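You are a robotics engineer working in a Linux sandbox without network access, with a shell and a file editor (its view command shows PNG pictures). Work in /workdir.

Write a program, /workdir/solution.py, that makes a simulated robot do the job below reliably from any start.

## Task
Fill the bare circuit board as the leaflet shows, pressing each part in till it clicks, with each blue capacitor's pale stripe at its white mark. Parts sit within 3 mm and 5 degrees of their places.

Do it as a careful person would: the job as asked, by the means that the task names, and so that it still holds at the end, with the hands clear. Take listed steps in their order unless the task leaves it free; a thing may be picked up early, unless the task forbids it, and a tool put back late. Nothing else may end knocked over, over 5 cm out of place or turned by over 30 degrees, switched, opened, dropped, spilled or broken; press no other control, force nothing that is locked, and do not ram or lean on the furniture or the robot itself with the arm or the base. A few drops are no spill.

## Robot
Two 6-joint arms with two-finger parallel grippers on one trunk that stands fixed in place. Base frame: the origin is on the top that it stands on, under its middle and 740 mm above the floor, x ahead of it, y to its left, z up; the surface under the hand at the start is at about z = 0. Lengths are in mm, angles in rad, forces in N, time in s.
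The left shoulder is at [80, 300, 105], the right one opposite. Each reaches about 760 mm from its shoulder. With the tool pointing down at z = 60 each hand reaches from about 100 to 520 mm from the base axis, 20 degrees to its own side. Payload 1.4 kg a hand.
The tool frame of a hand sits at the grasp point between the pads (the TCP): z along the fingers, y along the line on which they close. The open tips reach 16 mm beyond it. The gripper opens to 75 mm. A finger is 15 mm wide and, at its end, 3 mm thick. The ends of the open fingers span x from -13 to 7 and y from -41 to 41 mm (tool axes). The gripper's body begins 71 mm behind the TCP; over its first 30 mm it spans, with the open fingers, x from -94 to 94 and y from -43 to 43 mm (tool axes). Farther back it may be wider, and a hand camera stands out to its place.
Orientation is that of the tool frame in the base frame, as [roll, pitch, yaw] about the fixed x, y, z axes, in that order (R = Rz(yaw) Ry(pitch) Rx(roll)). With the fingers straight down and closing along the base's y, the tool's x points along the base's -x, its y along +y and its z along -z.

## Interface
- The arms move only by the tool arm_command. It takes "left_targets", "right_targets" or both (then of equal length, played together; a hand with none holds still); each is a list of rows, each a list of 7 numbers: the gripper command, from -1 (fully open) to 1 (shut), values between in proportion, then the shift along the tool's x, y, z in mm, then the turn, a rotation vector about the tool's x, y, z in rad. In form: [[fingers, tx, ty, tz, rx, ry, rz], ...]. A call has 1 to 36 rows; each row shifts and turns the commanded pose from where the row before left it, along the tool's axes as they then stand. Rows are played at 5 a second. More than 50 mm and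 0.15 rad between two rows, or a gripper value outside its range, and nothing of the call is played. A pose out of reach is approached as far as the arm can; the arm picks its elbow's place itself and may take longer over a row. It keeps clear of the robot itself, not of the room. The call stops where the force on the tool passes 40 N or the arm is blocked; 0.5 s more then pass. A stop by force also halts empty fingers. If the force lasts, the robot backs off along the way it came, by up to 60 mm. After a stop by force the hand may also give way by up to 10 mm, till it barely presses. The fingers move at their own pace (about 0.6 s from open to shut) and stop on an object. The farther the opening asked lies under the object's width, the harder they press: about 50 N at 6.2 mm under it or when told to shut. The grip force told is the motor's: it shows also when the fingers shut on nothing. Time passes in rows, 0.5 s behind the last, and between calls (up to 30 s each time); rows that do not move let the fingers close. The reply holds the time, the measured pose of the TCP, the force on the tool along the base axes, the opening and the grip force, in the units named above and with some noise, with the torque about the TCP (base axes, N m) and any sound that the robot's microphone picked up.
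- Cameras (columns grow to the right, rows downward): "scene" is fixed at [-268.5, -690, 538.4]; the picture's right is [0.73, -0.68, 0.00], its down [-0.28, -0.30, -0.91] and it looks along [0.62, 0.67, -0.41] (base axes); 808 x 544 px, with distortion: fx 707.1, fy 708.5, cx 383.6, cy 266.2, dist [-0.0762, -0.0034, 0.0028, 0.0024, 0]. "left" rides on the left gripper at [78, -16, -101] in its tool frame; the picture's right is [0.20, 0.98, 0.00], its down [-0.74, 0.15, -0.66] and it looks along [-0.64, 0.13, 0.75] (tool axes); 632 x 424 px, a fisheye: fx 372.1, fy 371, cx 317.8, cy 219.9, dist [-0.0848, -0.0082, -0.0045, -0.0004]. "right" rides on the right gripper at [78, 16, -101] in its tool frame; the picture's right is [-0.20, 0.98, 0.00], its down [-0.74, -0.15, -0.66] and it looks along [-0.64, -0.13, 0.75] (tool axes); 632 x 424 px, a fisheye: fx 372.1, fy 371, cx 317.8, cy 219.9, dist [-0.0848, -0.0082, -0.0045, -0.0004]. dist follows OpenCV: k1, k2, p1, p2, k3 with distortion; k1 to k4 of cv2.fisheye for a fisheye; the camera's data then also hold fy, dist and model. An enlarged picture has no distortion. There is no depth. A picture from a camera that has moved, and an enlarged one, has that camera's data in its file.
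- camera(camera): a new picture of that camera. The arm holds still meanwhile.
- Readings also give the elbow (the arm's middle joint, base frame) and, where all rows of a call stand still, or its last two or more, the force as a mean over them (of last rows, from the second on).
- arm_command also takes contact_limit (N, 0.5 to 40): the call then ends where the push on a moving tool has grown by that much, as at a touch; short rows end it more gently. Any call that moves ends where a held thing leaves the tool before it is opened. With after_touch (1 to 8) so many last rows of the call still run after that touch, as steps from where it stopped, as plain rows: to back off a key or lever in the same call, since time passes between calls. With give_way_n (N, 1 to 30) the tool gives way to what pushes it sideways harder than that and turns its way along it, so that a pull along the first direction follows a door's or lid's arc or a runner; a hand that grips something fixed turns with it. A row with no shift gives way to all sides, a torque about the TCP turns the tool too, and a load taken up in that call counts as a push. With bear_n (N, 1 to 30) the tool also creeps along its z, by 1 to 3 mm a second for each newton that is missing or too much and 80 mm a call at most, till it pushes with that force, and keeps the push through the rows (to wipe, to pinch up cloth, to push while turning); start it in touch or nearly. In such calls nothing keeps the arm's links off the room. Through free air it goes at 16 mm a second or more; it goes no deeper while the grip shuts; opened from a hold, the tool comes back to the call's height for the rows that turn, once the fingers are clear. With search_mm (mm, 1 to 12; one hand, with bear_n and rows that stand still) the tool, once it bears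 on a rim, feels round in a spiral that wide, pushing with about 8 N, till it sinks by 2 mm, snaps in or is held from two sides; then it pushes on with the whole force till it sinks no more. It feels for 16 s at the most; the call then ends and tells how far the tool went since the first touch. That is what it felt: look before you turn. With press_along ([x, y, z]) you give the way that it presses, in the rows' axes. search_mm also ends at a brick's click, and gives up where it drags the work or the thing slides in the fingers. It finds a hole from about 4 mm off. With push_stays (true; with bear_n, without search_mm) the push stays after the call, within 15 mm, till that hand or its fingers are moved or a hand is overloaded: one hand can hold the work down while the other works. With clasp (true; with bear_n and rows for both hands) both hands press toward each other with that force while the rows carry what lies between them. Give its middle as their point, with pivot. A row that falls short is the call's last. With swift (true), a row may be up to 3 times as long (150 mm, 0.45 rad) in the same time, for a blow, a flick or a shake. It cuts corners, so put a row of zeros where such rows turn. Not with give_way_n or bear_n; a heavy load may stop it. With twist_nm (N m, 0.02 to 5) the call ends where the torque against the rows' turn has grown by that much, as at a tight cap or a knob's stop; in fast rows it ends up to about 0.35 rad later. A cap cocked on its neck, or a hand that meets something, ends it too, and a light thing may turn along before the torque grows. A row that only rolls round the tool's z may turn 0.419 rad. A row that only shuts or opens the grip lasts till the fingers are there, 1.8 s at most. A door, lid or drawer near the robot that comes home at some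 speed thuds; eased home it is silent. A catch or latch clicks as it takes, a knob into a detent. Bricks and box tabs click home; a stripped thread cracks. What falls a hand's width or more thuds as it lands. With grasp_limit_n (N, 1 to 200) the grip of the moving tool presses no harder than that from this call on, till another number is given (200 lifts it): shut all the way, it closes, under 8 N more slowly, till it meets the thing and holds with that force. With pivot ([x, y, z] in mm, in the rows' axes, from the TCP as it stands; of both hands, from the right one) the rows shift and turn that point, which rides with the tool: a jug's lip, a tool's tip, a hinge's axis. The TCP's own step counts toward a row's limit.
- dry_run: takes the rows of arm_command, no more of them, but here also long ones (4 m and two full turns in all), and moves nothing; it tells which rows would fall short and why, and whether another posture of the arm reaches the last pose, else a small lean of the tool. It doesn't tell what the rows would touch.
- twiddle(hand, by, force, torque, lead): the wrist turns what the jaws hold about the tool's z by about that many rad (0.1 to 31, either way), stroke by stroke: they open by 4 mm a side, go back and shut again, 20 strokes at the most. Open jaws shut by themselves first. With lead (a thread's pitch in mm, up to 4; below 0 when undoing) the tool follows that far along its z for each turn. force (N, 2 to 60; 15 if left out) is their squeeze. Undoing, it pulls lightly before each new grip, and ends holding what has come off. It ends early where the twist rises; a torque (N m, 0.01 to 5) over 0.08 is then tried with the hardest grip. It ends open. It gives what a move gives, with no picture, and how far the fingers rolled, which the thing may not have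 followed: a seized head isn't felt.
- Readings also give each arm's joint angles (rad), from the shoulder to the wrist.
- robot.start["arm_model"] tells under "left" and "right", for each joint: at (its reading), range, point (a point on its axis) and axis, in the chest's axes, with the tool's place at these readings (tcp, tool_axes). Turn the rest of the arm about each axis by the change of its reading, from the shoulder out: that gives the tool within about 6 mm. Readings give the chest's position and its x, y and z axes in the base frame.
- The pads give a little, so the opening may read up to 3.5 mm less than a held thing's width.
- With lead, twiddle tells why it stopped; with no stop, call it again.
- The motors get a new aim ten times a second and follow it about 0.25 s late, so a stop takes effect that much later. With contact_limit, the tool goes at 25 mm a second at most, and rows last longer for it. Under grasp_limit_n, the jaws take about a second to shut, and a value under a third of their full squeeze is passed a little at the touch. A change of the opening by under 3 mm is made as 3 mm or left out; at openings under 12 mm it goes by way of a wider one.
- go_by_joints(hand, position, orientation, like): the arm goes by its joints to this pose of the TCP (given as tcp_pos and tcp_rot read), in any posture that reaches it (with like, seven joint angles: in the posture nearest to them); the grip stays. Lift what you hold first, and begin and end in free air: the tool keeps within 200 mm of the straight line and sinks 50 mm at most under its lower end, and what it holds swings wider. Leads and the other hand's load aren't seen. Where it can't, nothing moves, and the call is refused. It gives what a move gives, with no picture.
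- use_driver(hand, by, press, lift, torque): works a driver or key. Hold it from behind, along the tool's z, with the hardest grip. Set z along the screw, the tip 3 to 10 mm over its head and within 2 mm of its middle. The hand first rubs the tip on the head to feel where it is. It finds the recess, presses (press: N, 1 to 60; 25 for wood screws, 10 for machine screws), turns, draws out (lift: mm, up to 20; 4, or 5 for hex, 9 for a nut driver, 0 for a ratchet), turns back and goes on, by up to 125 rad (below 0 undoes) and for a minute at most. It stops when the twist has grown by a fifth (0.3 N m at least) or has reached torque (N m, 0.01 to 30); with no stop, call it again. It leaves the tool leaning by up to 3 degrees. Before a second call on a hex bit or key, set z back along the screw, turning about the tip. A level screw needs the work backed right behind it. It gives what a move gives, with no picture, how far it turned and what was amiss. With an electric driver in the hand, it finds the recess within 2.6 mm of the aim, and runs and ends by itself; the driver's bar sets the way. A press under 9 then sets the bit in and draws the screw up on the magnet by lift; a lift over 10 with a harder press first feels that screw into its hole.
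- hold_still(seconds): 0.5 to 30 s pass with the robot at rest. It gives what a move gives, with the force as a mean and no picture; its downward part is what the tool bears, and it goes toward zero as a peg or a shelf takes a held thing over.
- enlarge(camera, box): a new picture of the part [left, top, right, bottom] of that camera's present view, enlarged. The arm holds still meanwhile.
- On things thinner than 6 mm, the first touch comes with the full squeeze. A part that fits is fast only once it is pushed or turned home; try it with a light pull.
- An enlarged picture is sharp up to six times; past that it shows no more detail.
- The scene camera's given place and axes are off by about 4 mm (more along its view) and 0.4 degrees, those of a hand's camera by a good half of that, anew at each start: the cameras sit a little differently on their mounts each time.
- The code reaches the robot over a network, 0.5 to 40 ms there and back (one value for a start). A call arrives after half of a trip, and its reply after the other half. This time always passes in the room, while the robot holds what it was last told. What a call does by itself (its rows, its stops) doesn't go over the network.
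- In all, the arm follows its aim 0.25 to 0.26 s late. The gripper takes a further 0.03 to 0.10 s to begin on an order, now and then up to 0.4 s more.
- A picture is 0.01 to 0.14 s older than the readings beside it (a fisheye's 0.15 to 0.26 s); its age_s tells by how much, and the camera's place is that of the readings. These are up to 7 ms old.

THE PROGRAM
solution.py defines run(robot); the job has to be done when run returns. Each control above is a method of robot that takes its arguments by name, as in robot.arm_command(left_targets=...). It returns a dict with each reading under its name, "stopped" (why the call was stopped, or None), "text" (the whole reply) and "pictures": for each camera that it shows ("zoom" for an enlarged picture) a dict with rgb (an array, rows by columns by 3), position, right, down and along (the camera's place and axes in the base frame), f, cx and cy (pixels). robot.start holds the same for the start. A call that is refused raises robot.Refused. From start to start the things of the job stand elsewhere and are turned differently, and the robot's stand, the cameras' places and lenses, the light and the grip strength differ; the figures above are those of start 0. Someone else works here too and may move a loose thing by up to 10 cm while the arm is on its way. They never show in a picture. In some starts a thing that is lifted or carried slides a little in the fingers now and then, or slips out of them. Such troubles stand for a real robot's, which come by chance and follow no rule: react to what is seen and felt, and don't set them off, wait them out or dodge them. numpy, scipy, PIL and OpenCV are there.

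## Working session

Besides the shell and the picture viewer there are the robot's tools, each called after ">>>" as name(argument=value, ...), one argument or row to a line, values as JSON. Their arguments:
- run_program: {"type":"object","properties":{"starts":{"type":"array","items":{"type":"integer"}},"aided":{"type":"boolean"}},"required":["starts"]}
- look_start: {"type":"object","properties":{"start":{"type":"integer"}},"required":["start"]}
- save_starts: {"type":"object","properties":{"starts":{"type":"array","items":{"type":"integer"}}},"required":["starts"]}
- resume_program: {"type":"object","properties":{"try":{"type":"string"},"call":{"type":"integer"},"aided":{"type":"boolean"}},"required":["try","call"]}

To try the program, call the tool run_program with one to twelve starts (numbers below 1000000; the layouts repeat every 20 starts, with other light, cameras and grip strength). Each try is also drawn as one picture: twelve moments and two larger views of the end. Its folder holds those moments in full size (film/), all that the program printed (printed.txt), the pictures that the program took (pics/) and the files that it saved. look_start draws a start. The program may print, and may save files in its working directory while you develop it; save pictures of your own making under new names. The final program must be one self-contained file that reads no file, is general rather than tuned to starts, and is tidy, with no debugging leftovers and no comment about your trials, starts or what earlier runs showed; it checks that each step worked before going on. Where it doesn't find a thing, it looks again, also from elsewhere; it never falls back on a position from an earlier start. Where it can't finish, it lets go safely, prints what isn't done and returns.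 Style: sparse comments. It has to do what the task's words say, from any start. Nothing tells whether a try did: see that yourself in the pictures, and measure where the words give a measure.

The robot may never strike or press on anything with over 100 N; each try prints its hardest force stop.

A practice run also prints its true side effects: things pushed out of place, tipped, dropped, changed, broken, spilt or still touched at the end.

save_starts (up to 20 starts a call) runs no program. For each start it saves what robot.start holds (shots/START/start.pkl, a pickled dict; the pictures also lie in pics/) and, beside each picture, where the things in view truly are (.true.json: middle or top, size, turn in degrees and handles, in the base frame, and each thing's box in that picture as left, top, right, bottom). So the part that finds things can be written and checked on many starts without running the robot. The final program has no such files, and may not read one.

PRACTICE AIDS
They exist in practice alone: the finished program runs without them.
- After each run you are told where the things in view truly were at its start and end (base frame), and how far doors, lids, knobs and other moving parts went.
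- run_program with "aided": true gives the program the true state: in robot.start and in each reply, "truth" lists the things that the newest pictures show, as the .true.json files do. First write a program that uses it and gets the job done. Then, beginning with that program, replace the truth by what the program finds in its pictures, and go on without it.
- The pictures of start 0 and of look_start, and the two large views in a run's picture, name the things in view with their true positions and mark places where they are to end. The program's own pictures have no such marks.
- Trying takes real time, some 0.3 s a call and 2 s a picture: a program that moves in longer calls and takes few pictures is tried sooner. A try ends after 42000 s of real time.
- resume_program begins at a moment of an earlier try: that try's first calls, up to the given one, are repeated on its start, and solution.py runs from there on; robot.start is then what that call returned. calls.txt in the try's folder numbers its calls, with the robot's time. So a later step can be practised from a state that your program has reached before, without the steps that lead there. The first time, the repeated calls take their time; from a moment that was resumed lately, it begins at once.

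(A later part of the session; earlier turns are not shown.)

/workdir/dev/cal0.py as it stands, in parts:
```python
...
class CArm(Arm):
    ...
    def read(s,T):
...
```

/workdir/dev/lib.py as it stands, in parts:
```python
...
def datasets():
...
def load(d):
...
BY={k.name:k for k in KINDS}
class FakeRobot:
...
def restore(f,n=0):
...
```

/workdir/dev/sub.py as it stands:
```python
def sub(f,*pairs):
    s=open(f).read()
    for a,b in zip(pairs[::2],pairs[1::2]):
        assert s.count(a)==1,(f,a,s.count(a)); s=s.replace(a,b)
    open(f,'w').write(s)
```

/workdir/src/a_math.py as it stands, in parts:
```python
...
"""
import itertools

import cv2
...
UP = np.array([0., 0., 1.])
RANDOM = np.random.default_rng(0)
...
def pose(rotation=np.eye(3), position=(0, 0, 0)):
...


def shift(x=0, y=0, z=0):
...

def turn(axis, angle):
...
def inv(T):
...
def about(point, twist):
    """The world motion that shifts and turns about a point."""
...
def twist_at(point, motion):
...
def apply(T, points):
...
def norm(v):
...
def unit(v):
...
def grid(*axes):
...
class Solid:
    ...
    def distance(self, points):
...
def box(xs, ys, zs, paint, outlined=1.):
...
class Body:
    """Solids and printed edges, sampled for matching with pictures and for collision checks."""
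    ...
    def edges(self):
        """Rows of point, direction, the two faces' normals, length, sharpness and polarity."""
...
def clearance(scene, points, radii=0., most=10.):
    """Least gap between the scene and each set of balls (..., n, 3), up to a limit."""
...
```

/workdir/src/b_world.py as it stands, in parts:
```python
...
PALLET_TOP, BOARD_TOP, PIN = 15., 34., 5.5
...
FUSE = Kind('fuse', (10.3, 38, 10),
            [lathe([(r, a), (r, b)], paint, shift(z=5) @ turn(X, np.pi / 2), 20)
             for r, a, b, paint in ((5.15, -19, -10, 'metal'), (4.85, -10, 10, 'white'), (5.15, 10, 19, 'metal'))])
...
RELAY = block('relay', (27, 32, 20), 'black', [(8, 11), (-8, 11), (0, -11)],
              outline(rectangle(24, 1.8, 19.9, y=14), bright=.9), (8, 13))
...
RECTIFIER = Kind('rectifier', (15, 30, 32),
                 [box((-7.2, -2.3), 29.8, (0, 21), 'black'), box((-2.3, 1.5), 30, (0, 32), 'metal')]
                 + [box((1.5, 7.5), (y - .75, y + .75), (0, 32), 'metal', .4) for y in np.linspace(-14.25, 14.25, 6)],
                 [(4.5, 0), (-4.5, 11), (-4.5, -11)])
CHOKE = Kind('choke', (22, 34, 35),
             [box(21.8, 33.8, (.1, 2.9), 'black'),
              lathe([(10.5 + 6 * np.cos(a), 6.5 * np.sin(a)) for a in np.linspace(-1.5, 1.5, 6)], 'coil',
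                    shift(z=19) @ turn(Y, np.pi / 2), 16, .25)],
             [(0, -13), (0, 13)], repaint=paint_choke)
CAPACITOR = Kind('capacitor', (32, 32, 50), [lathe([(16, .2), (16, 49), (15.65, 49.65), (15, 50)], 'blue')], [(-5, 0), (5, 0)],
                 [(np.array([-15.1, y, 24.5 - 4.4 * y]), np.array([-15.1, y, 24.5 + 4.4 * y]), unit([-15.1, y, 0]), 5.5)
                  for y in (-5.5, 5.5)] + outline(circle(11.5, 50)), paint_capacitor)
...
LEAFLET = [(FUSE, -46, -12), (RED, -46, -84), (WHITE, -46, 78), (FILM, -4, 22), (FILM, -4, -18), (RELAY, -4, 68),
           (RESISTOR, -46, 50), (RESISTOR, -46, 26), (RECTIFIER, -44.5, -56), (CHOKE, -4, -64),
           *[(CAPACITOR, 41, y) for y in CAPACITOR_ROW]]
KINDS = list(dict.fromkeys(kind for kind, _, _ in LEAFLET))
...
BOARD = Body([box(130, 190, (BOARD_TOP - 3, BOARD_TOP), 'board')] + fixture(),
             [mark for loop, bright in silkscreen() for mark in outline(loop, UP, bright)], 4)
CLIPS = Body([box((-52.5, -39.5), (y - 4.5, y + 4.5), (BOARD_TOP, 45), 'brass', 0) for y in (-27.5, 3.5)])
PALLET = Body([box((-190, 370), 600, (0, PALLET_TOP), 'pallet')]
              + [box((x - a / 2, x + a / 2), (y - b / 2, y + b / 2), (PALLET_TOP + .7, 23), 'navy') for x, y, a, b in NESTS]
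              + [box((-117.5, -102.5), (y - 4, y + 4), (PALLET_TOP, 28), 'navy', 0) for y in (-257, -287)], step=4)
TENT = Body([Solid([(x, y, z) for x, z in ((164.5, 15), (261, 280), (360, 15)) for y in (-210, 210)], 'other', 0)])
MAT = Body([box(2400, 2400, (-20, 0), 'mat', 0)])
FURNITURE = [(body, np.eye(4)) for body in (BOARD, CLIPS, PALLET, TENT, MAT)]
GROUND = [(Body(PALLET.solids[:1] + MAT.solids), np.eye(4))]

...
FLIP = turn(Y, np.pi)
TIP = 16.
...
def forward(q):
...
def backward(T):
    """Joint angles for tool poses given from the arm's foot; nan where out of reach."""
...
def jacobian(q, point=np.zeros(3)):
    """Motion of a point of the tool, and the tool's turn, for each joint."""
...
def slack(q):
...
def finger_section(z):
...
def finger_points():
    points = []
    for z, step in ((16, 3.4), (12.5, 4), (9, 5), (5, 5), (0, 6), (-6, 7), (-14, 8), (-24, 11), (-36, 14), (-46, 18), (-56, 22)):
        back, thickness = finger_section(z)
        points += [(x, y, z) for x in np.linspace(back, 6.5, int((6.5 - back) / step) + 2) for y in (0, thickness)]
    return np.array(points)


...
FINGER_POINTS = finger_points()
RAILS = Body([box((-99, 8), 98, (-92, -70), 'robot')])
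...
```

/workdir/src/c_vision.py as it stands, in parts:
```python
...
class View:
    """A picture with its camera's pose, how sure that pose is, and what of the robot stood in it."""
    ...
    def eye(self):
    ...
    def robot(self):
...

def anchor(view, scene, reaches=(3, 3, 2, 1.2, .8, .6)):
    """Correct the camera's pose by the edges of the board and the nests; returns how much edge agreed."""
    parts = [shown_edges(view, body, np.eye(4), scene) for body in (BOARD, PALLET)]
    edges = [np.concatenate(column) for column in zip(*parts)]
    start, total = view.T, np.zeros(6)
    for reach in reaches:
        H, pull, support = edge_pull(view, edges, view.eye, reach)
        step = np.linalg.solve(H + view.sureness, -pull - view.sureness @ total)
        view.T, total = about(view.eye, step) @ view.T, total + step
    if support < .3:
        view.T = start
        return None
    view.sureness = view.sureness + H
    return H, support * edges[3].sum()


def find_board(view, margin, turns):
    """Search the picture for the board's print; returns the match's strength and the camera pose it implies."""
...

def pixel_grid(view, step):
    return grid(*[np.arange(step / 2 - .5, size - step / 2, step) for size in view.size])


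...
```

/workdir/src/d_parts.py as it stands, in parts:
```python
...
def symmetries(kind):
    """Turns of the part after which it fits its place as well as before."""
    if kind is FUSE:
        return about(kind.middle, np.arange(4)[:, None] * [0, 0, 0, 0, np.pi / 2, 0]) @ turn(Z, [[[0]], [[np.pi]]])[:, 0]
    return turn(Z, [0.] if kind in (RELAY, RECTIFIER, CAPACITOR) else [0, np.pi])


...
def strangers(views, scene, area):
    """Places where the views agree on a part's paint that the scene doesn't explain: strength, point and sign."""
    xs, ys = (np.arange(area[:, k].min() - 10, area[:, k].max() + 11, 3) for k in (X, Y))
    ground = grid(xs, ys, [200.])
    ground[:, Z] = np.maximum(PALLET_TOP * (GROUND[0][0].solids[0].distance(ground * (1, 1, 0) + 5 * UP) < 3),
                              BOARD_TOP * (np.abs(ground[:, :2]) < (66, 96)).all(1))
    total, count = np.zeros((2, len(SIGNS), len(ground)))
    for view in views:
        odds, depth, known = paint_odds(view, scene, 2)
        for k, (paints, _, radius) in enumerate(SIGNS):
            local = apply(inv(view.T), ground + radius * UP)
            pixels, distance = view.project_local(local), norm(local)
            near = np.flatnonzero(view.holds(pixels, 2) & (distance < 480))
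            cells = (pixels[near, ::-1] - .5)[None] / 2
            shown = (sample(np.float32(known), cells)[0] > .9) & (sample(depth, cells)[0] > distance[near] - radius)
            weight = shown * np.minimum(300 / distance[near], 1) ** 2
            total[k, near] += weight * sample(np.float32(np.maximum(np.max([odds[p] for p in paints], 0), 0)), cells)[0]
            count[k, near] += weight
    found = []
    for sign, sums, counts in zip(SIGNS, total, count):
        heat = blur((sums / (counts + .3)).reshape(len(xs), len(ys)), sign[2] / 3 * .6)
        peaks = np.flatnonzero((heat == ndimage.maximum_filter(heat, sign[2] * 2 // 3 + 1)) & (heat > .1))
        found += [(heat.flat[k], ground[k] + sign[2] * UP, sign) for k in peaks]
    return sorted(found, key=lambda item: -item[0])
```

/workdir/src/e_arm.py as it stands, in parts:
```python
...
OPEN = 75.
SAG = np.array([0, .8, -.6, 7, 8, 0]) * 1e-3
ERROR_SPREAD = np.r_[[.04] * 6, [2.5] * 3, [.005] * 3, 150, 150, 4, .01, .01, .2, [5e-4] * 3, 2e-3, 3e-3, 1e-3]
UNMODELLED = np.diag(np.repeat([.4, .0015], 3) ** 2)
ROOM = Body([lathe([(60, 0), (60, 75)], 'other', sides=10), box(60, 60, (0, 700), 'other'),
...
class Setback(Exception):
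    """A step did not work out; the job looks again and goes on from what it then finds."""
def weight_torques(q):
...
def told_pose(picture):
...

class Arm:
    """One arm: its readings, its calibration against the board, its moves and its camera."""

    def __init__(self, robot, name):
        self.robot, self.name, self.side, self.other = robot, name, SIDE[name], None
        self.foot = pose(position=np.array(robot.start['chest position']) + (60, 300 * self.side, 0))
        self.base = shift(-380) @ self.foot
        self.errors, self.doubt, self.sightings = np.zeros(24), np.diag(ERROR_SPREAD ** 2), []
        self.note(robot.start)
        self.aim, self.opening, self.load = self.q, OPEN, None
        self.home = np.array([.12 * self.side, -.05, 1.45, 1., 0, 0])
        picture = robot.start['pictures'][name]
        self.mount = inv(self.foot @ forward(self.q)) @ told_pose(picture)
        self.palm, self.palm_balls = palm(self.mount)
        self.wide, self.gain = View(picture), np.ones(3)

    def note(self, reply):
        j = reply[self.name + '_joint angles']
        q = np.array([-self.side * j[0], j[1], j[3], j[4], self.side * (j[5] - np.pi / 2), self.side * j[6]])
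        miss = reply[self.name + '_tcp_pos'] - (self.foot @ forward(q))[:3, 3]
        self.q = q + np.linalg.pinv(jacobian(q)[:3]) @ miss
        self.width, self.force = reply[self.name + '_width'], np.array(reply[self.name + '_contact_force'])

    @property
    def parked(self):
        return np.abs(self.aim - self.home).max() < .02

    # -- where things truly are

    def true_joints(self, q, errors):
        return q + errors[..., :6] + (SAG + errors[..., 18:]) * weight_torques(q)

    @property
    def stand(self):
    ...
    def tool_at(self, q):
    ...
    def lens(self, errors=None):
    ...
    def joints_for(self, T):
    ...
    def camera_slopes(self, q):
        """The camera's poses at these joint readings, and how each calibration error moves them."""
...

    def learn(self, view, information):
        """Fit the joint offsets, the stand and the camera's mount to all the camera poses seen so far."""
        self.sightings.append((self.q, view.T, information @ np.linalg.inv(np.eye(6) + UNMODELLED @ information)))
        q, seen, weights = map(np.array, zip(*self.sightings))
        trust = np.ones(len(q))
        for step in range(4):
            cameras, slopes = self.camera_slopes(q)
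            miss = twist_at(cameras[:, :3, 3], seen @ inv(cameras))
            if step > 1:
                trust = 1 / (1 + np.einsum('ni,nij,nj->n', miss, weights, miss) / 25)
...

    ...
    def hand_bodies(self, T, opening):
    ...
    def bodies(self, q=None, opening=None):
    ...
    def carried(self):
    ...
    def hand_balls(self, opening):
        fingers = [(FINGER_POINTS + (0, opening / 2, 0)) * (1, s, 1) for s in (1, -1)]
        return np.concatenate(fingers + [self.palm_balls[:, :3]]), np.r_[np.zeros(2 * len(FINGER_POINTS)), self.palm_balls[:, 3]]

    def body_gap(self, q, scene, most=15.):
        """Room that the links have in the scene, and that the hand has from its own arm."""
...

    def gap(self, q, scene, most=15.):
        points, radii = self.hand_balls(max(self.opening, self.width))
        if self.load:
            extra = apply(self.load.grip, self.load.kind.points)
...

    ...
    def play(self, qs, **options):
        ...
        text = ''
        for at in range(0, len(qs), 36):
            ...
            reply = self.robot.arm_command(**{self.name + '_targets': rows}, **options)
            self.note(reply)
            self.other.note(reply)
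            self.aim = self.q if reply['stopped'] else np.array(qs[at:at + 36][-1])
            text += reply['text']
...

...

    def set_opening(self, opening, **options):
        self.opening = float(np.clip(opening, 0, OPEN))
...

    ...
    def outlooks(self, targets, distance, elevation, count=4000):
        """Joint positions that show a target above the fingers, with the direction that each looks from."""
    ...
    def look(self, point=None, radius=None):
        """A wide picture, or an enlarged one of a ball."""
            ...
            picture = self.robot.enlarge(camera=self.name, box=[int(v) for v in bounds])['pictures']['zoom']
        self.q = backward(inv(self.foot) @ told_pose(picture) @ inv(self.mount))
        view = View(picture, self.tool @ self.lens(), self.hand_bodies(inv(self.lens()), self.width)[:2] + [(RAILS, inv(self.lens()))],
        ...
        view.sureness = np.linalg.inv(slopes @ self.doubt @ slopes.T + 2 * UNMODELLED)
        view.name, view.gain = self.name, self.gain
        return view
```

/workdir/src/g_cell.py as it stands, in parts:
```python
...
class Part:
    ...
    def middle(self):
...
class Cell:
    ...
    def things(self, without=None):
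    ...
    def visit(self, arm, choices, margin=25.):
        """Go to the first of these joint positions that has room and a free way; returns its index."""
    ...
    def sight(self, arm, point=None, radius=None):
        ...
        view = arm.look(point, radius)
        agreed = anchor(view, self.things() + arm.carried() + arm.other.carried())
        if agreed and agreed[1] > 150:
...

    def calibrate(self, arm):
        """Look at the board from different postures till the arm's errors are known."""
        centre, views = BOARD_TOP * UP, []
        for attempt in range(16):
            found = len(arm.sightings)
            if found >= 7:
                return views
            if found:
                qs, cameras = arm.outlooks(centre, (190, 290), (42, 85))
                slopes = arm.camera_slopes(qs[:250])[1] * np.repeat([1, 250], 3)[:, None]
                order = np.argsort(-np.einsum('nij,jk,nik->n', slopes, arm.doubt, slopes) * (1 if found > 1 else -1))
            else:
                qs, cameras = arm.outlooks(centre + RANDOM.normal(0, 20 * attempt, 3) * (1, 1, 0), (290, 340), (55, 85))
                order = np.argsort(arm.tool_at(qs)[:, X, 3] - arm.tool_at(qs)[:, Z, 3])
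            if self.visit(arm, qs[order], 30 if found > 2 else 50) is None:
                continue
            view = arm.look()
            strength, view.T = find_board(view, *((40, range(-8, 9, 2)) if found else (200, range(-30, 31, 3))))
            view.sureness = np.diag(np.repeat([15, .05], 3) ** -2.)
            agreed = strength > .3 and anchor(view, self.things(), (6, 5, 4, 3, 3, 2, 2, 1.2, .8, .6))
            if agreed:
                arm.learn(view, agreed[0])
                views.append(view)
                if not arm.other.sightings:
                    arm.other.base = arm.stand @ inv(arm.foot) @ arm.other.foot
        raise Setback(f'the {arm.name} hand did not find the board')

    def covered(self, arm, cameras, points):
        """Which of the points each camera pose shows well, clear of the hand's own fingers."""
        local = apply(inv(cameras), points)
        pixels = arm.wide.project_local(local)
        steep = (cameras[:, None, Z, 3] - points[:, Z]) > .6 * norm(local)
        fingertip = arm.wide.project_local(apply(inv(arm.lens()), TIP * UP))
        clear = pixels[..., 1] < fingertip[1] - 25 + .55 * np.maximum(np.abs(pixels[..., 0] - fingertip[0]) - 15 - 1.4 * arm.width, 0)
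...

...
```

```bash
cd /workdir && python3 - <<'E'
exec(open('dev/sub.py').read())
sub('src/e_arm.py',"SAG = np.array([0, .8, -.6, 7, 8, 0]) * 1e-3\n","SAG = np.array([0, .8, -.7, 5.5, 6, 0]) * 1e-3\nBACKLASH = np.array([2.3, .25, .25, .25, .5, .5]) * 1e-3\nSTICTION = np.array([3.5, 5, 7, 7, 4, 4]) * 1e-3\n",
"UNMODELLED = np.diag(np.repeat([.4, .0015], 3) ** 2)","UNMODELLED = np.diag(np.repeat([.35, .0013], 3) ** 2)",
"        return q + errors[..., :6] + (SAG + errors[..., 18:]) * weight_torques(q)","        torques = weight_torques(q)\n        return q + errors[..., :6] + (SAG + errors[..., 18:]) * torques + 1.3e-3 * np.tanh(10 * torques) * (0, 0, 0, 1, 1, 0)",
"        self.note(robot.start)\n","        self.motors = self.q = None\n        self.note(robot.start)\n",
"        self.q = q + np.linalg.pinv(jacobian(q)[:3]) @ miss\n","        self.turn_motors(q + np.linalg.pinv(jacobian(q)[:3]) @ miss)\n",
"    @property\n    def parked(self):","""    def turn_motors(self, motors):
        \"\"\"The links trail the motors by their backlash.\"\"\"
        self.motors, self.q = motors, motors if self.q is None else np.clip(self.q, motors - BACKLASH, motors + BACKLASH)

    @property
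    def parked(self):""",
"            self.note(reply)\n            self.other.note(reply)\n","            for q in qs[at:at + 36][:-1] if not reply['stopped'] else []:\n                self.turn_motors(np.clip(self.motors, q - 2 * STICTION, q + 2 * STICTION))\n            self.note(reply)\n            self.other.note(reply)\n",
"self.q = backward(inv(self.foot) @ told_pose(picture) @ inv(self.mount))","self.turn_motors(backward(inv(self.foot) @ told_pose(picture) @ inv(self.mount)))",
"        view.name, view.gain = self.name, self.gain\n","        view.name, view.gain, view.q = self.name, self.gain, self.q\n",
"self.sightings.append((self.q, view.T,","self.sightings.append((view.q, view.T,",
"""    def learn(self, view, information):""","""    def learn(self, view, information):""")
s=open('src/g_cell.py').read(); a=s.index("    def calibrate("); b=s.index("    def covered(")
s=s[:a]+'''    def calibrate(self, arm):
        """Look at the board from different postures till the arm's errors are known."""
        centre, views = BOARD_TOP * UP, []
        for attempt in range(24):
            found = len(arm.sightings)
            if found:
                qs, cameras = arm.outlooks(centre, (190, 310), (42, 85))
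                slopes = arm.camera_slopes(qs[:250])[1] * np.repeat([1, 250], 3)[:, None]
                order = np.argsort(-np.einsum('nij,jk,nik->n', slopes, arm.doubt, slopes) * (1 if found > 1 else -1))
            else:
                qs, cameras = arm.outlooks(centre + RANDOM.normal(0, 15 * attempt, 3) * (1, 1, 0), (290, 340), (55, 85))
                order = np.argsort(arm.tool_at(qs)[:, X, 3] - arm.tool_at(qs)[:, Z, 3])
            if self.visit(arm, qs[order], 28 if found > 2 else 40) is None:
                continue
            views.append(arm.look())
            information = locate_board(views[-1], 40 if found > 1 else 200)
            if information is not None:
                arm.learn(views[-1], information)
            if len(arm.sightings) == 8:
                break
        else:
            raise Setback(f'the {arm.name} hand did not find the board')
        guesses, arm.sightings = [arm.tool_at(view.q) @ arm.lens() for view in views], []
        for view, guess in zip(views, guesses):
            view.T = guess
            information = locate_board(view, 10)
            if information is not None:
                arm.learn(view, information)
        if not arm.other.sightings:
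            arm.other.base = arm.stand @ inv(arm.foot) @ arm.other.foot
        return views

'''+s[b:]
open('src/g_cell.py','w').write(s)
sub('src/g_cell.py',"agreed = anchor(view, self.things() + arm.carried() + arm.other.carried())","agreed = anchor(view, self.things() + arm.carried() + arm.other.carried(), (4, 3, 2, 1.2, .8, .6))")
sub('src/c_vision.py',"""def pixel_grid(""","""def locate_board(view, margin):
    \"\"\"Set the view's pose from a rough one by the board; returns the information in it, or None.\"\"\"
    guess = view.T
    for margin, turns in [(margin, range(-30, 31, 3))] * (margin > 50) + [(40, range(-8, 9, 2))] * (margin > 10):
        view.T = find_board(view, margin, turns)[1]
    for reaches in ((8, 6, 6, 5, 4, 3), (4, 3, 3, 2, 2, 1.2, .8, .6)):
        view.sureness = np.diag(np.repeat([15, .05], 3) ** -2.)
        agreed = anchor(view, FURNITURE, reaches, 0)
    if agreed[2] > .38 and agreed[1] > 1000:
        return agreed[0]
    view.T, view.sureness = guess, np.diag(np.repeat([15, .05], 3) ** -2.)
    return None


def pixel_grid(""","def anchor(view, scene, reaches=(3, 3, 2, 1.2, .8, .6)):","def anchor(view, scene, reaches=(3, 3, 2, 1.2, .8, .6), least=.3):","    if support < .3:","    if support < least:",
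"    return H, support * edges[3].sum()","    return H, support * edges[3].sum(), support")
E
cat > /tmp/f.py <<'E'
exec(open('/workdir/dev/lib.py').read())
cv2.setNumThreads(1)
for d in pickle.load(open('dev/caldata.pkl','rb')):
    run,h=d['run'],d['h']; a=Arm(FakeRobot(int(run.split('start')[1])%20),h); a.mount=d['mount']; S=''
    if h=='right': a.base=d['base']
    for f in sorted(glob.glob(f'{run}/pics/*_{h}.json'))[1:4]:
        J=json.load(open(f)); J['rgb']=cv2.imread(f[:-4]+'png')[...,::-1].copy(); q=backward(inv(a.foot)@told_pose(J)@inv(a.mount))
        v=View(J,a.tool_at(q)@a.lens(),a.hand_bodies(inv(a.lens()),0)[:2]+[(RAILS,inv(a.lens()))]); r=locate_board(v,200); s=anchor(v,FURNITURE,(.6,),0)
        S+=' %s %.1f sup %.2f %d |'%(r is not None,min(norm(x[2][:3,3]-v.eye) for x in d['V']),s[2],s[1])
    print(run[-8:],h,S)
E
OMP_NUM_THREADS=1 python3 /tmp/f.py
```

```text
7_start5 left  True 0.0 sup 0.63 1893 | True 0.0 sup 0.62 1912 | True 0.1 sup 0.65 2601 |
7_start5 right  True 0.0 sup 0.71 4127 | True 0.0 sup 0.76 3898 | True 0.0 sup 0.73 3012 |
start121 left  True 0.0 sup 0.72 2233 | True 0.0 sup 0.66 2598 | True 0.0 sup 0.70 3456 |
start121 right  True 0.0 sup 0.56 2943 | True 0.0 sup 0.59 2749 | True 0.0 sup 0.69 3120 |
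_start28 left  True 0.1 sup 0.47 2299 | True 0.0 sup 0.53 2894 | True 0.0 sup 0.60 2307 |
_start28 right  True 0.1 sup 0.52 2164 | True 0.1 sup 0.59 2283 | True 0.0 sup 0.66 3015 |
_start50 left  True 0.0 sup 0.61 2422 | True 0.0 sup 0.64 2523 | True 0.0 sup 0.76 4389 |
_start50 right  True 0.0 sup 0.73 4477 | True 0.0 sup 0.74 3414 | True 0.0 sup 0.64 2468 |
_start72 left  True 0.1 sup 0.55 2590 | True 0.0 sup 0.60 2374 | True 0.0 sup 0.75 3920 |
_start72 right  True 0.0 sup 0.62 2852 | True 0.0 sup 0.70 2630 | True 0.0 sup 0.65 2430 |
_start97 left  True 0.0 sup 0.61 2820 | True 0.0 sup 0.67 3090 | True 0.0 sup 0.76 3285 |
_start97 right  True 0.0 sup 0.67 2937 | True 0.0 sup 0.71 3054 | True 0.0 sup 0.65 2834 |
0_start0 left  True 0.0 sup 0.67 2503 | True 0.0 sup 0.64 2511 | True 0.0 sup 0.72 3538 |
0_start0 right  True 12.2 sup 0.39 1551 | True 0.0 sup 0.60 2557 | True 0.0 sup 0.71 3624 |
0_start2 left  True 0.0 sup 0.58 1741 | True 0.0 sup 0.51 2020 | True 0.0 sup 0.54 2316 |
0_start2 right  False 8.0 sup 0.08 335 | True 0.5 sup 0.61 3035 | True 0.0 sup 0.61 2939 |
```

```bash
cd /workdir && cat > /tmp/f.py <<'E'
exec(open('/workdir/dev/lib.py').read())
for s in (0,2):
  d=pickle.load(open(f'/workdir/runs/020_start{s}/found.pkl','rb'))
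  for h,R in d['R'].items():
    R=np.array(R[2:]); R=R[np.abs(R[:,12:]).min(1)>0]; r,q,sg=R[:,:6],R[:,6:12],R[:,12:]; A=[]
    for qq,g in zip(q,sg):
        T=forward(qq); J=twist_at(np.array([300,0,100.]),forward(qq+1e-5*np.eye(6))@inv(T)).T/1e-5
        A.append(np.c_[np.diag(g),np.linalg.inv(J),np.diag(weight_torques(qq))[:,1:4],np.eye(6)])
    A=np.array(A)
    for name,cols in dict(fric=range(6),E=range(12),Eg=range(15),off=[*range(6),*range(15,21)]).items():
        M=A[:,:,list(cols)].reshape(-1,len(cols)); x=np.linalg.lstsq(M,r.ravel(),rcond=None)[0]; e=(r.ravel()-M@x).reshape(-1,6)
        print(s,h,len(R),name,'res',1.48*np.median(np.abs(e),0)*1e3,(x*np.r_[[1e3]*6,[1 if name!='off' else 1e3]*3,[1e3]*6][:len(x)]).round(1))
E
python3 /tmp/f.py
```

```text
0 left 42 fric res [3.05 5.4  6.79 5.73 3.06 4.2 ] [-2.6 -4.6 -3.8 -2.7 -4.9 -3.6]
0 left 42 E res [2.75 3.74 3.59 4.19 3.03 3.55] [-2.4 -4.8 -3.7 -2.9 -4.6 -3.8  0.5 -0.2  0.5  0.6  0.2 -2. ]
0 left 42 Eg res [2.82 3.94 3.76 4.   3.04 4.06] [-2.2 -4.7 -3.8 -3.  -4.5 -3.8  0.6 -0.3  0.4  1.1  0.8 -2.  -0.2  0.1 -0.2]
0 left 42 off res [3.06 4.27 4.01 4.28 3.12 3.61] [-2.6 -4.7 -3.7 -2.9 -4.9 -3.6  0.1  0.7 -2.9  2.6  0.1 -1.5]
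0 right 35 fric res [2.35 2.93 4.09 6.03 2.69 3.07] [-2.  -3.5 -2.9 -4.  -4.3 -3.1]
0 right 35 E res [2.   2.63 4.6  5.17 2.24 3.46] [-2.2 -3.4 -2.7 -3.8 -4.3 -3.  -0.1  0.1 -0.3 -0.4  0.3  0.9]
0 right 35 Eg res [1.99 2.64 4.51 4.87 2.28 3.47] [-2.2 -3.4 -2.7 -3.9 -4.2 -3.  -0.1  0.1 -0.4 -0.4  0.6  0.9  0.  -0.1 -0.5]
0 right 35 off res [1.93 3.13 5.12 4.79 2.72 3.26] [-2.2 -3.5 -2.9 -3.9 -4.3 -3.1  0.6 -0.4  1.5 -1.3  0.  -0.2]
2 left 40 fric res [2.63 3.7  6.96 5.41 2.08 3.69] [-2.8 -4.8 -4.2 -3.5 -3.5 -3.5]
2 left 40 E res [2.6  3.91 4.01 3.13 2.71 3.97] [-2.6 -4.9 -3.7 -3.5 -3.3 -3.5  0.1  0.1 -1.1  1.5  1.3  0.4]
2 left 40 Eg res [2.48 3.83 4.26 3.3  2.69 4.  ] [-2.6 -4.8 -3.5 -3.6 -3.2 -3.5  0.   0.1 -1.3  2.   2.1  0.5 -0.1 -0.2 -0.3]
2 left 40 off res [2.65 4.07 4.3  2.65 2.58 3.38] [-2.8 -5.  -4.4 -3.7 -3.6 -3.6  0.3  1.1  3.8 -4.1  1.2  1.3]
2 right 45 fric res [ 5.1   5.99 13.61  7.1   3.28  5.27] [-1.3 -4.  -2.4 -2.1 -4.3 -3.8]
2 right 45 E res [2.52 4.   6.88 3.93 2.82 3.54] [-2.6 -3.1 -0.5 -2.1 -4.5 -3.  -1.1 -1.2 -1.   2.7 -0.  -1.4]
2 right 45 Eg res [2.31 4.25 6.99 3.78 2.42 3.39] [-2.7 -3.3 -0.5 -2.1 -4.6 -3.  -1.2 -1.2 -0.9  2.7 -0.5 -1.4  0.1 -0.   0.3]
2 right 45 off res [2.71 5.35 7.05 4.43 3.01 4.18] [-1.4 -3.3 -1.8 -2.2 -4.4 -3.1 -3.7 -4.2  9.3 -4.6  2.   3. ]
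```

```bash
cd /workdir && python3 - <<'E'
exec(open('dev/sub.py').read())
sub('src/b_world.py','''PALLET = Body([box((-190, 370), 600, (0, PALLET_TOP), 'pallet')]
              + [box(''','''PALLET = Body([box((-190, 370), 600, (0, PALLET_TOP), 'pallet')], step=4)
BLOCKS = Body([box(''',"(BOARD, CLIPS, PALLET, TENT, MAT)]\nGROUND = [(Body(PALLET.solids[:1] + MAT.solids), np.eye(4))]","(PALLET, MAT, BOARD, CLIPS, BLOCKS, TENT)]\nGROUND = FURNITURE[:2]",
"""    for z, step in ((16, 3.4), (12.5, 4), (9, 5), (5, 5), (0, 6), (-6, 7), (-14, 8), (-24, 11), (-36, 14), (-46, 18), (-56, 22)):""",
"""    for z, step in ((16, 2.5), (14, 20), (12, 6), (10, 20), (7.5, 6), (5, 30), (2, 7), (-2, 30), (-7, 8), (-14, 9), (-24, 12), (-36, 16),
                    (-46, 20), (-56, 25)):""")
sub('src/c_vision.py',"for body in (BOARD, PALLET)]","for body in (BOARD, PALLET, BLOCKS)]")
sub('src/d_parts.py',"GROUND[0][0].solids[0].distance","PALLET.solids[0].distance")
sub('src/e_arm.py',"""        fingers = [(FINGER_POINTS + (0, opening / 2, 0)) * (1, s, 1) for s in (1, -1)]
        return np.concatenate(fingers + [self.palm_balls[:, :3]]), np.r_[np.zeros(2 * len(FINGER_POINTS)), self.palm_balls[:, 3]]
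""","""        return np.concatenate([finger_pairs(opening), self.palm_balls[:, :3]]), np.r_[np.zeros(2 * len(FINGER_POINTS)), self.palm_balls[:, 3]]
""","class Arm:\n","""def finger_pairs(opening, count=None):
    \"\"\"Points on both fingers in the tool's frame, for each opening.\"\"\"
    points = FINGER_POINTS[:count] + np.multiply.outer(opening, [[0, .5, 0]])
    return np.concatenate([points, points * (1, -1, 1)], -2)


class Arm:
""","    def set_opening(","""    def away(self, T, move, pivot=np.zeros(3)):
        \"\"\"Joint positions from a pose along a straight move; where the wrist runs out, the tool leans about the pivot.\"\"\"
        pivot, path, least = apply(T, pivot), [], 0
        axis = unit(np.cross(pivot - self.stand[:3, 3], UP))
        leaning = about(pivot, np.outer(np.radians(np.arange(0, 45, 2)), np.r_[0, 0, 0, axis])) @ T
        for step in np.linspace(0, move, int(norm(move) / 9) + 2):
            options = self.joints_for(pose(position=step) @ leaning[least:least + 5])
            good = np.flatnonzero(slack(options) > .02)
            if not len(good):
                break
            path.append(options[good[0]])
            least += good[0]
        return path

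    def set_opening(""")
E
cat > src/f_grips.py <<'E'


# ---------------------------------------------------------------- grips

class Grips:
    """Holds on a part: the tool's pose in its frame, the width, a cost, the offset from the pins' axis, and the way it is turned."""

    def __init__(self, G, width, cost, askew, way):
        self.G, self.width, self.cost, self.askew, self.way = G, width, cost, askew, way

    def __getitem__(self, index):
        return Grips(*(values[index] for values in vars(self).values()))

    def __len__(self):
        return len(self.G)

    def dearer(self, extra):
        grips = Grips(self.G, self.width, self.cost + extra, self.askew, self.way)
        return grips[np.argsort(grips.cost)[:np.isfinite(grips.cost).sum()]]

    def by_way(self, most):
        return [self[self.way == way] for way in list(dict.fromkeys(self.way))[:most]]


def faces(kind):
    """Where the pads can bear: closing axis, its span, the patch across and up, its worth, and the fingers' lowest z."""
    half, height = kind.size[:2] / 2, kind.size[Z]
    return {FUSE: [(X, (-5, 5), (-9, 9), (4, 6), 4, -99)],
            CAPACITOR: [(X, (-16, 16), (-1, 1), (1, 49), 4, -99)],
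            RECTIFIER: [(X, (-2.3, 7.5), (-15, 15), (21, 32), 1, 22.5), (X, (-7.2, 7.5), (-15, 15), (0, 21), .5, -99),
                        (Y, (-15, 15), (-2.3, 7.5), (0, 32), 1, -99)],
            CHOKE: [(X, (-6.5, 6.5), (-10, 10), (14, 33), .7, 6), (Y, (-16.5, 16.5), (-5, 5), (17, 21), 3.5, -99)],
            }.get(kind, [(axis, (-half[axis], half[axis]), (-half[1 - axis], half[1 - axis]), (0, height), 1, -99) for axis in (X, Y)])


@functools.cache
def grips_of(kind):
    rows, step = [], 1.5 if kind.size.max() < 26 else 3.
    for axis, span, across, up, worth, floor in faces(kind):
        patch = grid([np.mean(span)], *(np.arange(low + .5, high) for low, high in (across, up)))[:, [axis, 1 - axis, Z]]
        for flip, lean in grid((0, np.pi), np.arange(24) * np.pi / 12):
            base = pose(position=patch.mean(0)) @ turn(Z, flip + (axis == X) * np.pi / 2) @ FLIP @ turn(Y, lean)
            offsets = grid(np.arange(-6, 7) * step, [0], np.arange(12.5 + 6 * step, -2, -step / (2 if kind is FUSE else 1)))
            x, _, z = np.moveaxis(apply(inv(base), patch) + offsets[:, None], -1, 0)
            inside = (z < TIP - 1) & (z > -8) & (x < 5.5) & (x > finger_section(z)[0] + 1)
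            area, G = inside.sum(1) * worth, base @ pose(position=-offsets)
            keep = (area > 26) & (apply(G, FINGER_POINTS)[..., Z].min(1) > floor)
            centre = inside[keep] @ patch / inside[keep].sum(1)[:, None]
            cost = (1.2 * np.log(np.maximum(140 / area[keep], 1)) + (norm(centre - kind.middle) / 22) ** 2
                    + np.maximum(apply(inv(G[keep]), kind.bulk.corners)[..., Z].min(1) + 8, -30).clip(max=0) / -25 + .01 * np.abs(offsets[keep, X]))
            rows.append((G[keep], np.full(keep.sum(), np.ptp(span)), cost, np.abs(centre[:, 1 - axis])))
    axis = {FUSE: Y, CAPACITOR: Z}.get(kind)
    spins = [np.eye(4)] if axis is None else about(kind.middle, np.outer(np.arange(12) * np.pi / 12, np.eye(6)[3 + axis]))
    rows = [(spin @ G, *rest) for spin in spins for G, *rest in rows]
    return Grips(*(np.concatenate(column) for column in zip(*rows)), np.repeat(np.arange(len(rows)), [len(row[0]) for row in rows]))


def hands_apart(giver, first, taker, second, opening):
    """Room between two hands on one part, while the second comes in open and closes and the first backs off."""
    gaps = []
    for G, width in zip(first.G, first.width):
        hand = giver.hand_bodies(G, width)
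        fingers = [apply(second.G @ shift(z=-back), finger_pairs(second.width + wider))
                   for back, wider in ((0, 0), (0, opening), (12, opening))]
        gap = clearance(hand, np.concatenate(fingers, 1), 0, 4)
        gap = np.minimum(gap, clearance(giver.hand_bodies(G @ shift(z=-12), width + 8)[:2], fingers[0], 0, 4))
        gaps.append(np.minimum(gap, clearance(hand, apply(second.G, taker.palm_balls[:, :3]), taker.palm_balls[:, 3] + 6, 4)))
    return np.array(gaps)
E
cat > src/h_plan.py <<'E'


# ---------------------------------------------------------------- planning

STIFFNESS = np.array([80, 80, 80, 10, 10, 10]) * 1e3
STAND_OFF = 32.
FUSE_AXIS = 40.5


def seat(kind, x, y):
    return shift(x, y, FUSE_AXIS - kind.middle[Z] if kind is FUSE else BOARD_TOP)


def pressing(q, point):
    """What to add to the command for each newton that a point of the tool is to push down with."""
    T = forward(q)
    return -(apply(forward(q[..., None, :] + 1e-5 * np.eye(6)), point)[..., Z] - apply(T, point)[..., None, Z]) / 1e-5 / STIFFNESS


class Leg:
    """Taking a part from where it is to a goal, in one hand or by way of both."""

    def __init__(self, cost, giver, first, goal, taker=None, second=None, meeting=None):
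        self.cost, self.giver, self.first, self.goal = cost, giver, first, goal
        self.taker, self.second, self.meeting, self.place = taker, second, meeting, None


def cheapest(legs):
    return min(filter(None, legs), key=lambda leg: leg.cost, default=None)


class Planner(Cell):
    def finger_room(self, tools, openings, scene):
        """Room that the fingers have from the ground, and from other things."""
        points = np.concatenate([apply(tools @ shift(z=-back), finger_pairs(openings, count))
                                 for back, count in ((0, None), (12, 30))], 1)
        return clearance(GROUND, points, 0, 4), clearance(scene[len(GROUND):], points, 0, 4)

    def holds(self, arm, part, T, grips, seating=False, ease=0.):
        """Those of the grips that the arm can have on the part at this pose, the best first."""
        tools = T @ grips.G
        lean = np.arccos(np.clip(-tools[:, Z, Z], -1, 1))
        keep = (lean < .56 + .1 * ease) & (grips.askew < 2.2 + 2 * ease) & (np.abs(tools[:, Z, Y]) < .1) if seating else lean < 1.1
        grips, tools, lean = grips[keep], tools[keep], lean[keep]
        q = arm.joints_for(tools)
        spare = np.minimum(slack(q), slack(arm.joints_for(shift(z=10) @ tools if seating else tools @ shift(z=-STAND_OFF))))
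        if seating:
            spare = np.minimum(spare, slack(q + 30 * pressing(q, TIP * UP)) + .03)
        keep = np.flatnonzero(spare > .06 - .035 * ease)
        keep = keep[np.argsort(grips.cost[keep] + lean[keep])[:2500]]
        if not len(keep):
            return grips[keep]
        grips, tools, lean, q, spare = grips[keep], tools[keep], lean[keep], q[keep], spare[keep]
        scene = self.things(part)
        ground, room = self.finger_room(tools, grips.width + 5, scene)
        body = np.minimum(clearance(scene, apply(tools, arm.palm_balls[:, :3]), arm.palm_balls[:, 3], 15),
                          arm.body_gap(q, scene + self.fixed(arm)))
        good = (ground > .9 - ease) & (room > 1 - ease) & (body > 6 - 3 * ease)
        extra = (.5 * np.maximum(3.5 - room, 0) + .3 * np.maximum(2 - ground, 0) + (15 - body) / 15
                 + (lean / (.3 if seating else .8)) ** 2 + 3 * np.maximum(.2 - spare, 0))
        return grips.dearer(np.where(good, extra, np.inf))

    @functools.cache
    def postures(self, arm):
        """Joint positions with the tool in the open space between the arms."""
        places = apply(arm.stand @ inv(arm.foot), RANDOM.uniform((190, -150, 95), (400, 150, 270), (60000, 3)))
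        q = arm.joints_for(pose(Rotation.random(len(places), RANDOM).as_matrix(), places))
        q = q[slack(q) > .1][:9000]
        q = q[arm.gap(q, FURNITURE + self.fixed(arm), 20) >= 20]
        return q, arm.tool_at(q)

    def meeting(self, part, giver, first, taker, second):
        """A cost and a pose of the part at which both arms can hold it and come and go."""
        q2, tools = self.postures(taker)
        poses = tools @ inv(second)
        q1 = giver.joints_for(poses @ first)
        keep = slack(q1) > .1
        q1, q2, poses = q1[keep], q2[keep], poses[keep]
        backs = [arm.joints_for(poses @ G @ shift(z=-STAND_OFF - 8)) for arm, G in ((giver, first), (taker, second))]
        spare = np.min([slack(q) for q in (q1, q2, *backs)], 0)
        cost = 4 * np.maximum(.35 - spare, 0) + poses[:, Z, 3] / 250 + .3 * (np.abs(poses[:, :2, 3]) < (100, 130)).all(1)
        order = [i for i in np.argsort(cost) if spare[i] > .1][:24]
        if not order:
            return None
        scene = self.things(part) + self.fixed(giver)
        room = np.min([arm.gap(q[order], scene, 20, False) for arm, q in zip((giver, taker) * 2, (q1, q2, *backs))], 0)
        for i in np.array(order)[room >= 20][:8]:
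            if all(arm.body_gap(q[None], arm.other.bodies(other), 20)[0] >= 20
                   for arm, q, other in ((giver, q1[i], q2[i]), (taker, q2[i], q1[i]))):
                return cost[i], poses[i]
        return None

    def handover(self, part, giver, starts, taker, ends, bound, ease):
        """The best leg that passes the part from one arm to the other, if it costs less than the bound."""
        pairs = [(a.cost[0] + b.cost[0] + 1.5 * max(angle, 0), a, b, goal) for a in starts.by_way(30) for goal, grips in ends
                 for b in grips.by_way(14) if (angle := a.G[0, :3, Z] @ b.G[0, :3, Z]) < .55]
        best = None
        for hope, a, b, goal in sorted(pairs, key=lambda pair: pair[0])[:60]:
            if hope + 1.2 > bound:
                break
            fixed, a, b = hope - a.cost[0] - b.cost[0], a[:: len(a) // 24 + 1], b[:10]
            meeting = self.meeting(part, giver, a.G[len(a) // 2], taker, b.G[0])
            if meeting is None or hope + meeting[0] > bound:
                continue
            room = hands_apart(giver, a, taker, b, 8)
            costs = np.where(room > 1 - ease, a.cost[:, None] + b.cost + .6 * np.maximum(3.2 - room, 0), np.inf) + fixed + .5
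            i, j = np.unravel_index(costs.argmin(), costs.shape)
            meeting = costs[i, j] + meeting[0] < bound and self.meeting(part, giver, a.G[i], taker, b.G[j])
            if meeting:
                bound = costs[i, j] + meeting[0]
                best = Leg(bound, giver, a[i], goal, taker, b[j], meeting[1])
        return best

    def leg(self, part, starts, goals, ends, seating, ease=0., bound=14.):
        """The best leg from the holds at the start (by arm) to any of the goals, whose holds are in ends."""
        legs = []
        for (arm, grips), goal in itertools.product(starts.items(), goals):
            both = self.holds(arm, part, goal, grips, seating, ease)
            if len(both):
                legs.append(Leg(both.cost[0], arm, both[0], goal))
        for arm, grips in starts.items():
            best = cheapest(legs)
            legs.append(self.handover(part, arm, grips, arm.other, ends(arm.other), best.cost if best else bound, ease))
        return cheapest(legs)

    def rests(self, part, count):
        """Some steady poses of the part on free ground between the arms."""
        kind, scene = part.kind, self.things(part)
        spots = apply(self.arms[0].stand @ inv(self.arms[0].foot), RANDOM.uniform((190, -200, 0), (380, 200, 0), (600, 3)))
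        inside = PALLET.solids[0].distance(spots * (1, 1, 0) + 5 * UP * 1.5)
        reach = kind.body.radius + 4
        edge = np.min([spots[:, X] + 190, 300 - np.abs(spots[:, Y])], 0)
        spots[:, Z] = np.where(edge > 0, PALLET_TOP, 0)
        room = np.minimum(clearance(scene[len(GROUND):], spots[:, None] + 6 * UP, reach, 25), 3 * (np.abs(edge) - reach + 4))
        spots = spots[np.argsort(-room + norm(spots[:, :2] - (-100, self.arms[0].stand[Y, 3] - 300)) / 15)[:min(40, (room > 0).sum())]]
        tilt = np.pi / 2 + .125 * (kind is CHOKE)
        lying = ([turn(Y, a) for a in np.arange(24) * np.pi / 12] if kind is FUSE else
                 [turn(Y, tilt) @ turn(Z, a) for a in np.arange(24) * np.pi / 12] if kind is CAPACITOR else
                 [turn(Y, -tilt)] if kind is RECTIFIER else [turn(Y, tilt), turn(Y, -tilt)] + [np.eye(4)] * (kind is RELAY))
        poses = []
        for spot in spots[RANDOM.integers(len(spots), size=count)] if len(spots) else []:
            T = turn(Z, RANDOM.uniform(0, 2 * np.pi)) @ lying[RANDOM.integers(len(lying))] @ pose(position=-kind.middle)
            poses.append(pose(position=spot - apply(T, kind.body.corners)[:, Z].min() * UP) @ T)
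        return poses

    def starts(self, part, ease=0.):
        holder = [arm for arm in self.arms if arm.load is part]
        options = ({holder[0]: part.hold} if holder else
                   {arm: self.holds(arm, part, part.T, grips_of(part.kind), False, ease) for arm in self.arms})
        return {arm: grips for arm, grips in options.items() if len(grips)}

    def plan(self, parts, places, ease=0.):
        """The first leg of the best way for one of the parts into one of the places, and that part."""
        kind = parts[0].kind
        goals = [(seat(*place) @ S, place) for place in places for S in symmetries(kind)]
        poses = [goal for goal, _ in goals]

        @functools.cache
        def ends(arm):
            return [(goal, self.holds(arm, parts[0], goal, grips_of(kind), True, ease)) for goal in poses]

        starts, best, chosen = [self.starts(part, ease) for part in parts], None, None
        for part, holds in zip(parts, starts):
            leg = self.leg(part, holds, poses, ends, True, ease, best.cost if best else 14)
            if leg and leg is cheapest([best, leg]):
                best, chosen = leg, part
        if best:
            best.place = next(place for goal, place in goals if goal is best.goal)
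        bound = best.cost - 2 if best else np.inf
        for attempt, (part, holds) in zip(range(24), itertools.cycle([pair for pair in zip(parts, starts) if pair[1]])):
            if bound < 5 + .25 * attempt:
                break
            rests = self.rests(part, 40 if attempt % 3 < 2 else 1)
            first = self.leg(part, holds, rests, lambda arm: [(T, self.holds(arm, part, T, grips_of(kind))) for T in rests if len(rests) < 2], False, ease)
            if first:
                onward = {arm: self.holds(arm, part, first.goal, grips_of(kind)) for arm in self.arms}
                second = self.leg(part, onward, poses, ends, True, 0, min(bound - first.cost / 3, 14))
                if second and first.cost / 3 + second.cost < bound:
                    best, chosen, bound = first, part, first.cost / 3 + second.cost
        return best, chosen
E
python3 - <<'E'
exec(open('/workdir/dev/sub.py').read())
sub('/workdir/src/a_math.py',"import itertools\n","import functools\nimport itertools\n")
sub('/workdir/src/e_arm.py',"""    def gap(self, q, scene, most=15.):
        points, radii = self.hand_balls(max(self.opening, self.width))
        if self.load:""","""    def gap(self, q, scene, most=15., as_now=True):
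        points, radii = self.hand_balls(max(self.opening, self.width) if as_now else 40)
        if self.load and as_now:""")
sub('/workdir/src/d_parts.py',"about(kind.middle, np.arange(4)[:, None] * [0, 0, 0, 0, np.pi / 2, 0]) @ turn(Z, [[[0]], [[np.pi]]])[:, 0]","(turn(Z, [[0], [np.pi]]) @ about(kind.middle, np.arange(24)[:, None] * [0, 0, 0, 0, np.pi / 12, 0])).reshape(-1, 4, 4)")
sub('/workdir/src/h_plan.py',"        inside = PALLET.solids[0].distance(spots * (1, 1, 0) + 5 * UP * 1.5)\n","")
E
cat > dev/plantest.py <<'E'
exec(open('/workdir/dev/lib.py').read())
cv2.setNumThreads(1)
import multiprocessing as mp
def cells():
    for s in (0,2): c,d=restore(f'runs/020_start{s}/found.pkl',s); c.__class__=Planner; yield s,c
    F=pickle.load(open('dev/fits.pkl','rb'))
    for d in datasets():
        c=Planner(FakeRobot(int(d['id'])%20)); c.surveyed=True
        for a in c.arms: vars(a).update(d['arms'][a.name]); a.errors[18:]=0; a.q=a.aim=a.home; a.opening=a.width=0
        c.loose=[Part(BY[v[7]],v[0]) for (i,n),v in F.items() if i==d['id']]; yield d['id'],c
def job(n):
    s,c=C[n]; S=f'{s}:'; todo=list(LEAFLET); fails=0
    while todo:
        kind=todo[0][0]; parts=[p for p in c.loose if p.kind is kind]; places=[p for p in todo if p[0] is kind]
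        if not parts: todo.pop(0); continue
        t0=time.process_time(); leg,p=c.plan(parts,places); dt=time.process_time()-t0
        if leg is None: S+=f' [{kind.name[:3]} NONE {[len(g) for q in parts for g in c.starts(q).values()]} {dt:.0f}s]'; todo.pop(0); c.loose.remove(parts[0]); continue
        S+=f" {kind.name[:3]}:{leg.giver.name[0]}{leg.taker.name[0] if leg.taker else ''}{'' if leg.place else '>put'} {leg.cost:.1f}"+(f'/{dt:.0f}s' if dt>3 else ''); p.T=leg.goal
        if leg.place: todo.remove(leg.place); c.loose.remove(p); c.seated.append(p)
        else:
            fails+=1
            if fails>12: break
    return S
if __name__=='__main__':
    t0=time.time(); print({k.name[:3]:len(grips_of(k)) for k in KINDS},time.time()-t0); C=list(cells())
    for S in mp.get_context('fork').Pool(2).imap(job,[int(a) for a in sys.argv[1:]] or range(len(C))): print(S,flush=True)
E
OMP_NUM_THREADS=1 timeout 550 python3 dev/plantest.py
```

```text
{'fus': 55008, 'red': 13086, 'whi': 14048, 'fil': 6662, 'rel': 8346, 'res': 16400, 'rec': 7575, 'cho': 3302, 'cap': 44688} 1.2130985260009766
0: fus:r 1.4 red:lr 5.1/4s whi:lr 3.6 fil:rl 2.2 fil:lr 2.6 rel:lr 1.0 res:rl 4.4/10s res:lr 2.7 rec:lr 4.0 cho:lr 1.8 cap:lr 1.2/8s cap:lr 2.0/7s cap:rl 2.5/4s cap:rl 5.8
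2: fus:r 1.4 [red NONE [] 0s] whi:lr 5.8 fil:lr 1.4 fil:r>put 2.0 fil:lr 2.7 rel:r 0.3 res:l>put 2.1/19s res:rl 5.1/4s [res NONE [] 0s] rec:r>put 0.6 rec:lr 2.2 cho:lr 1.8 cap:lr 2.3/8s cap:lr 2.4/6s cap:rl 2.9 cap:r>put 0.2 cap:lr 1.6
5: [fus NONE [] 0s] red:lr 6.2 whi:lr 3.7 fil:lr 1.4 fil:rl 4.5 rel:l 1.5 res:rl 4.1/9s res:lr 2.6 rec:lr 1.7 cho:rl 4.7 cap:lr 1.7/5s cap:lr 1.8/3s cap:rl 2.9 cap:rl 5.1
121: fus:r 1.4 red:r>put 0.7/24s red:lr 6.5/3s whi:lr 3.7 fil:rl 2.0 fil:lr 3.6 rel:r 0.1 res:l 3.7/4s res:lr 4.4 rec:lr 1.6 cho:lr 1.0 cap:r 0.3 cap:l 0.3 cap:lr 2.0 cap:rl 2.7
28: fus:r 2.0 fil:rl 1.7 fil:lr 2.2 rel:lr 4.5 res:lr 4.3/3s res:l>put 2.3/12s res:rl 5.2/4s rec:rl 2.8 cho:rl 3.9 cap:l 0.8 cap:lr 2.6 cap:lr 2.8 cap:rl 3.4
50: fus:r 2.8 red:r>put 1.5/18s red:lr 6.4 whi:lr 4.0 fil:lr 1.5 fil:rl 3.1 rel:l 1.4 res:lr 4.3/6s res:l>put 0.5/4s res:lr 2.8 rec:lr 1.6 cho:lr 1.1 cap:lr 2.0/3s cap:lr 2.3 cap:rl 2.7 cap:rl 5.1
72: fus:r 1.3 [red NONE [] 0s] whi:rl 3.9 fil:rl 2.4 fil:lr 5.2 rel:l 0.5 res:r>put 0.4/10s res:rl 4.6/6s res:l>put 1.1/4s res:lr 3.5/3s rec:rl 4.0 cho:lr 1.6 cap:rl 1.8/3s cap:lr 2.2 cap:rl 2.9/5s cap:lr 4.8
97: fus:r 2.8 red:l>put 1.3/29s red:lr 6.5/3s whi:rl 3.7 fil:lr 2.5 fil:r 4.7 rel:rl 1.2 res:lr 5.2/5s res:l>put 1.8/4s res:rl 2.4 rec:rl 1.4 cho:rl 1.7 cap:rl 1.3/5s cap:rl 1.9/5s cap:lr 2.4/3s cap:lr 4.1
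```

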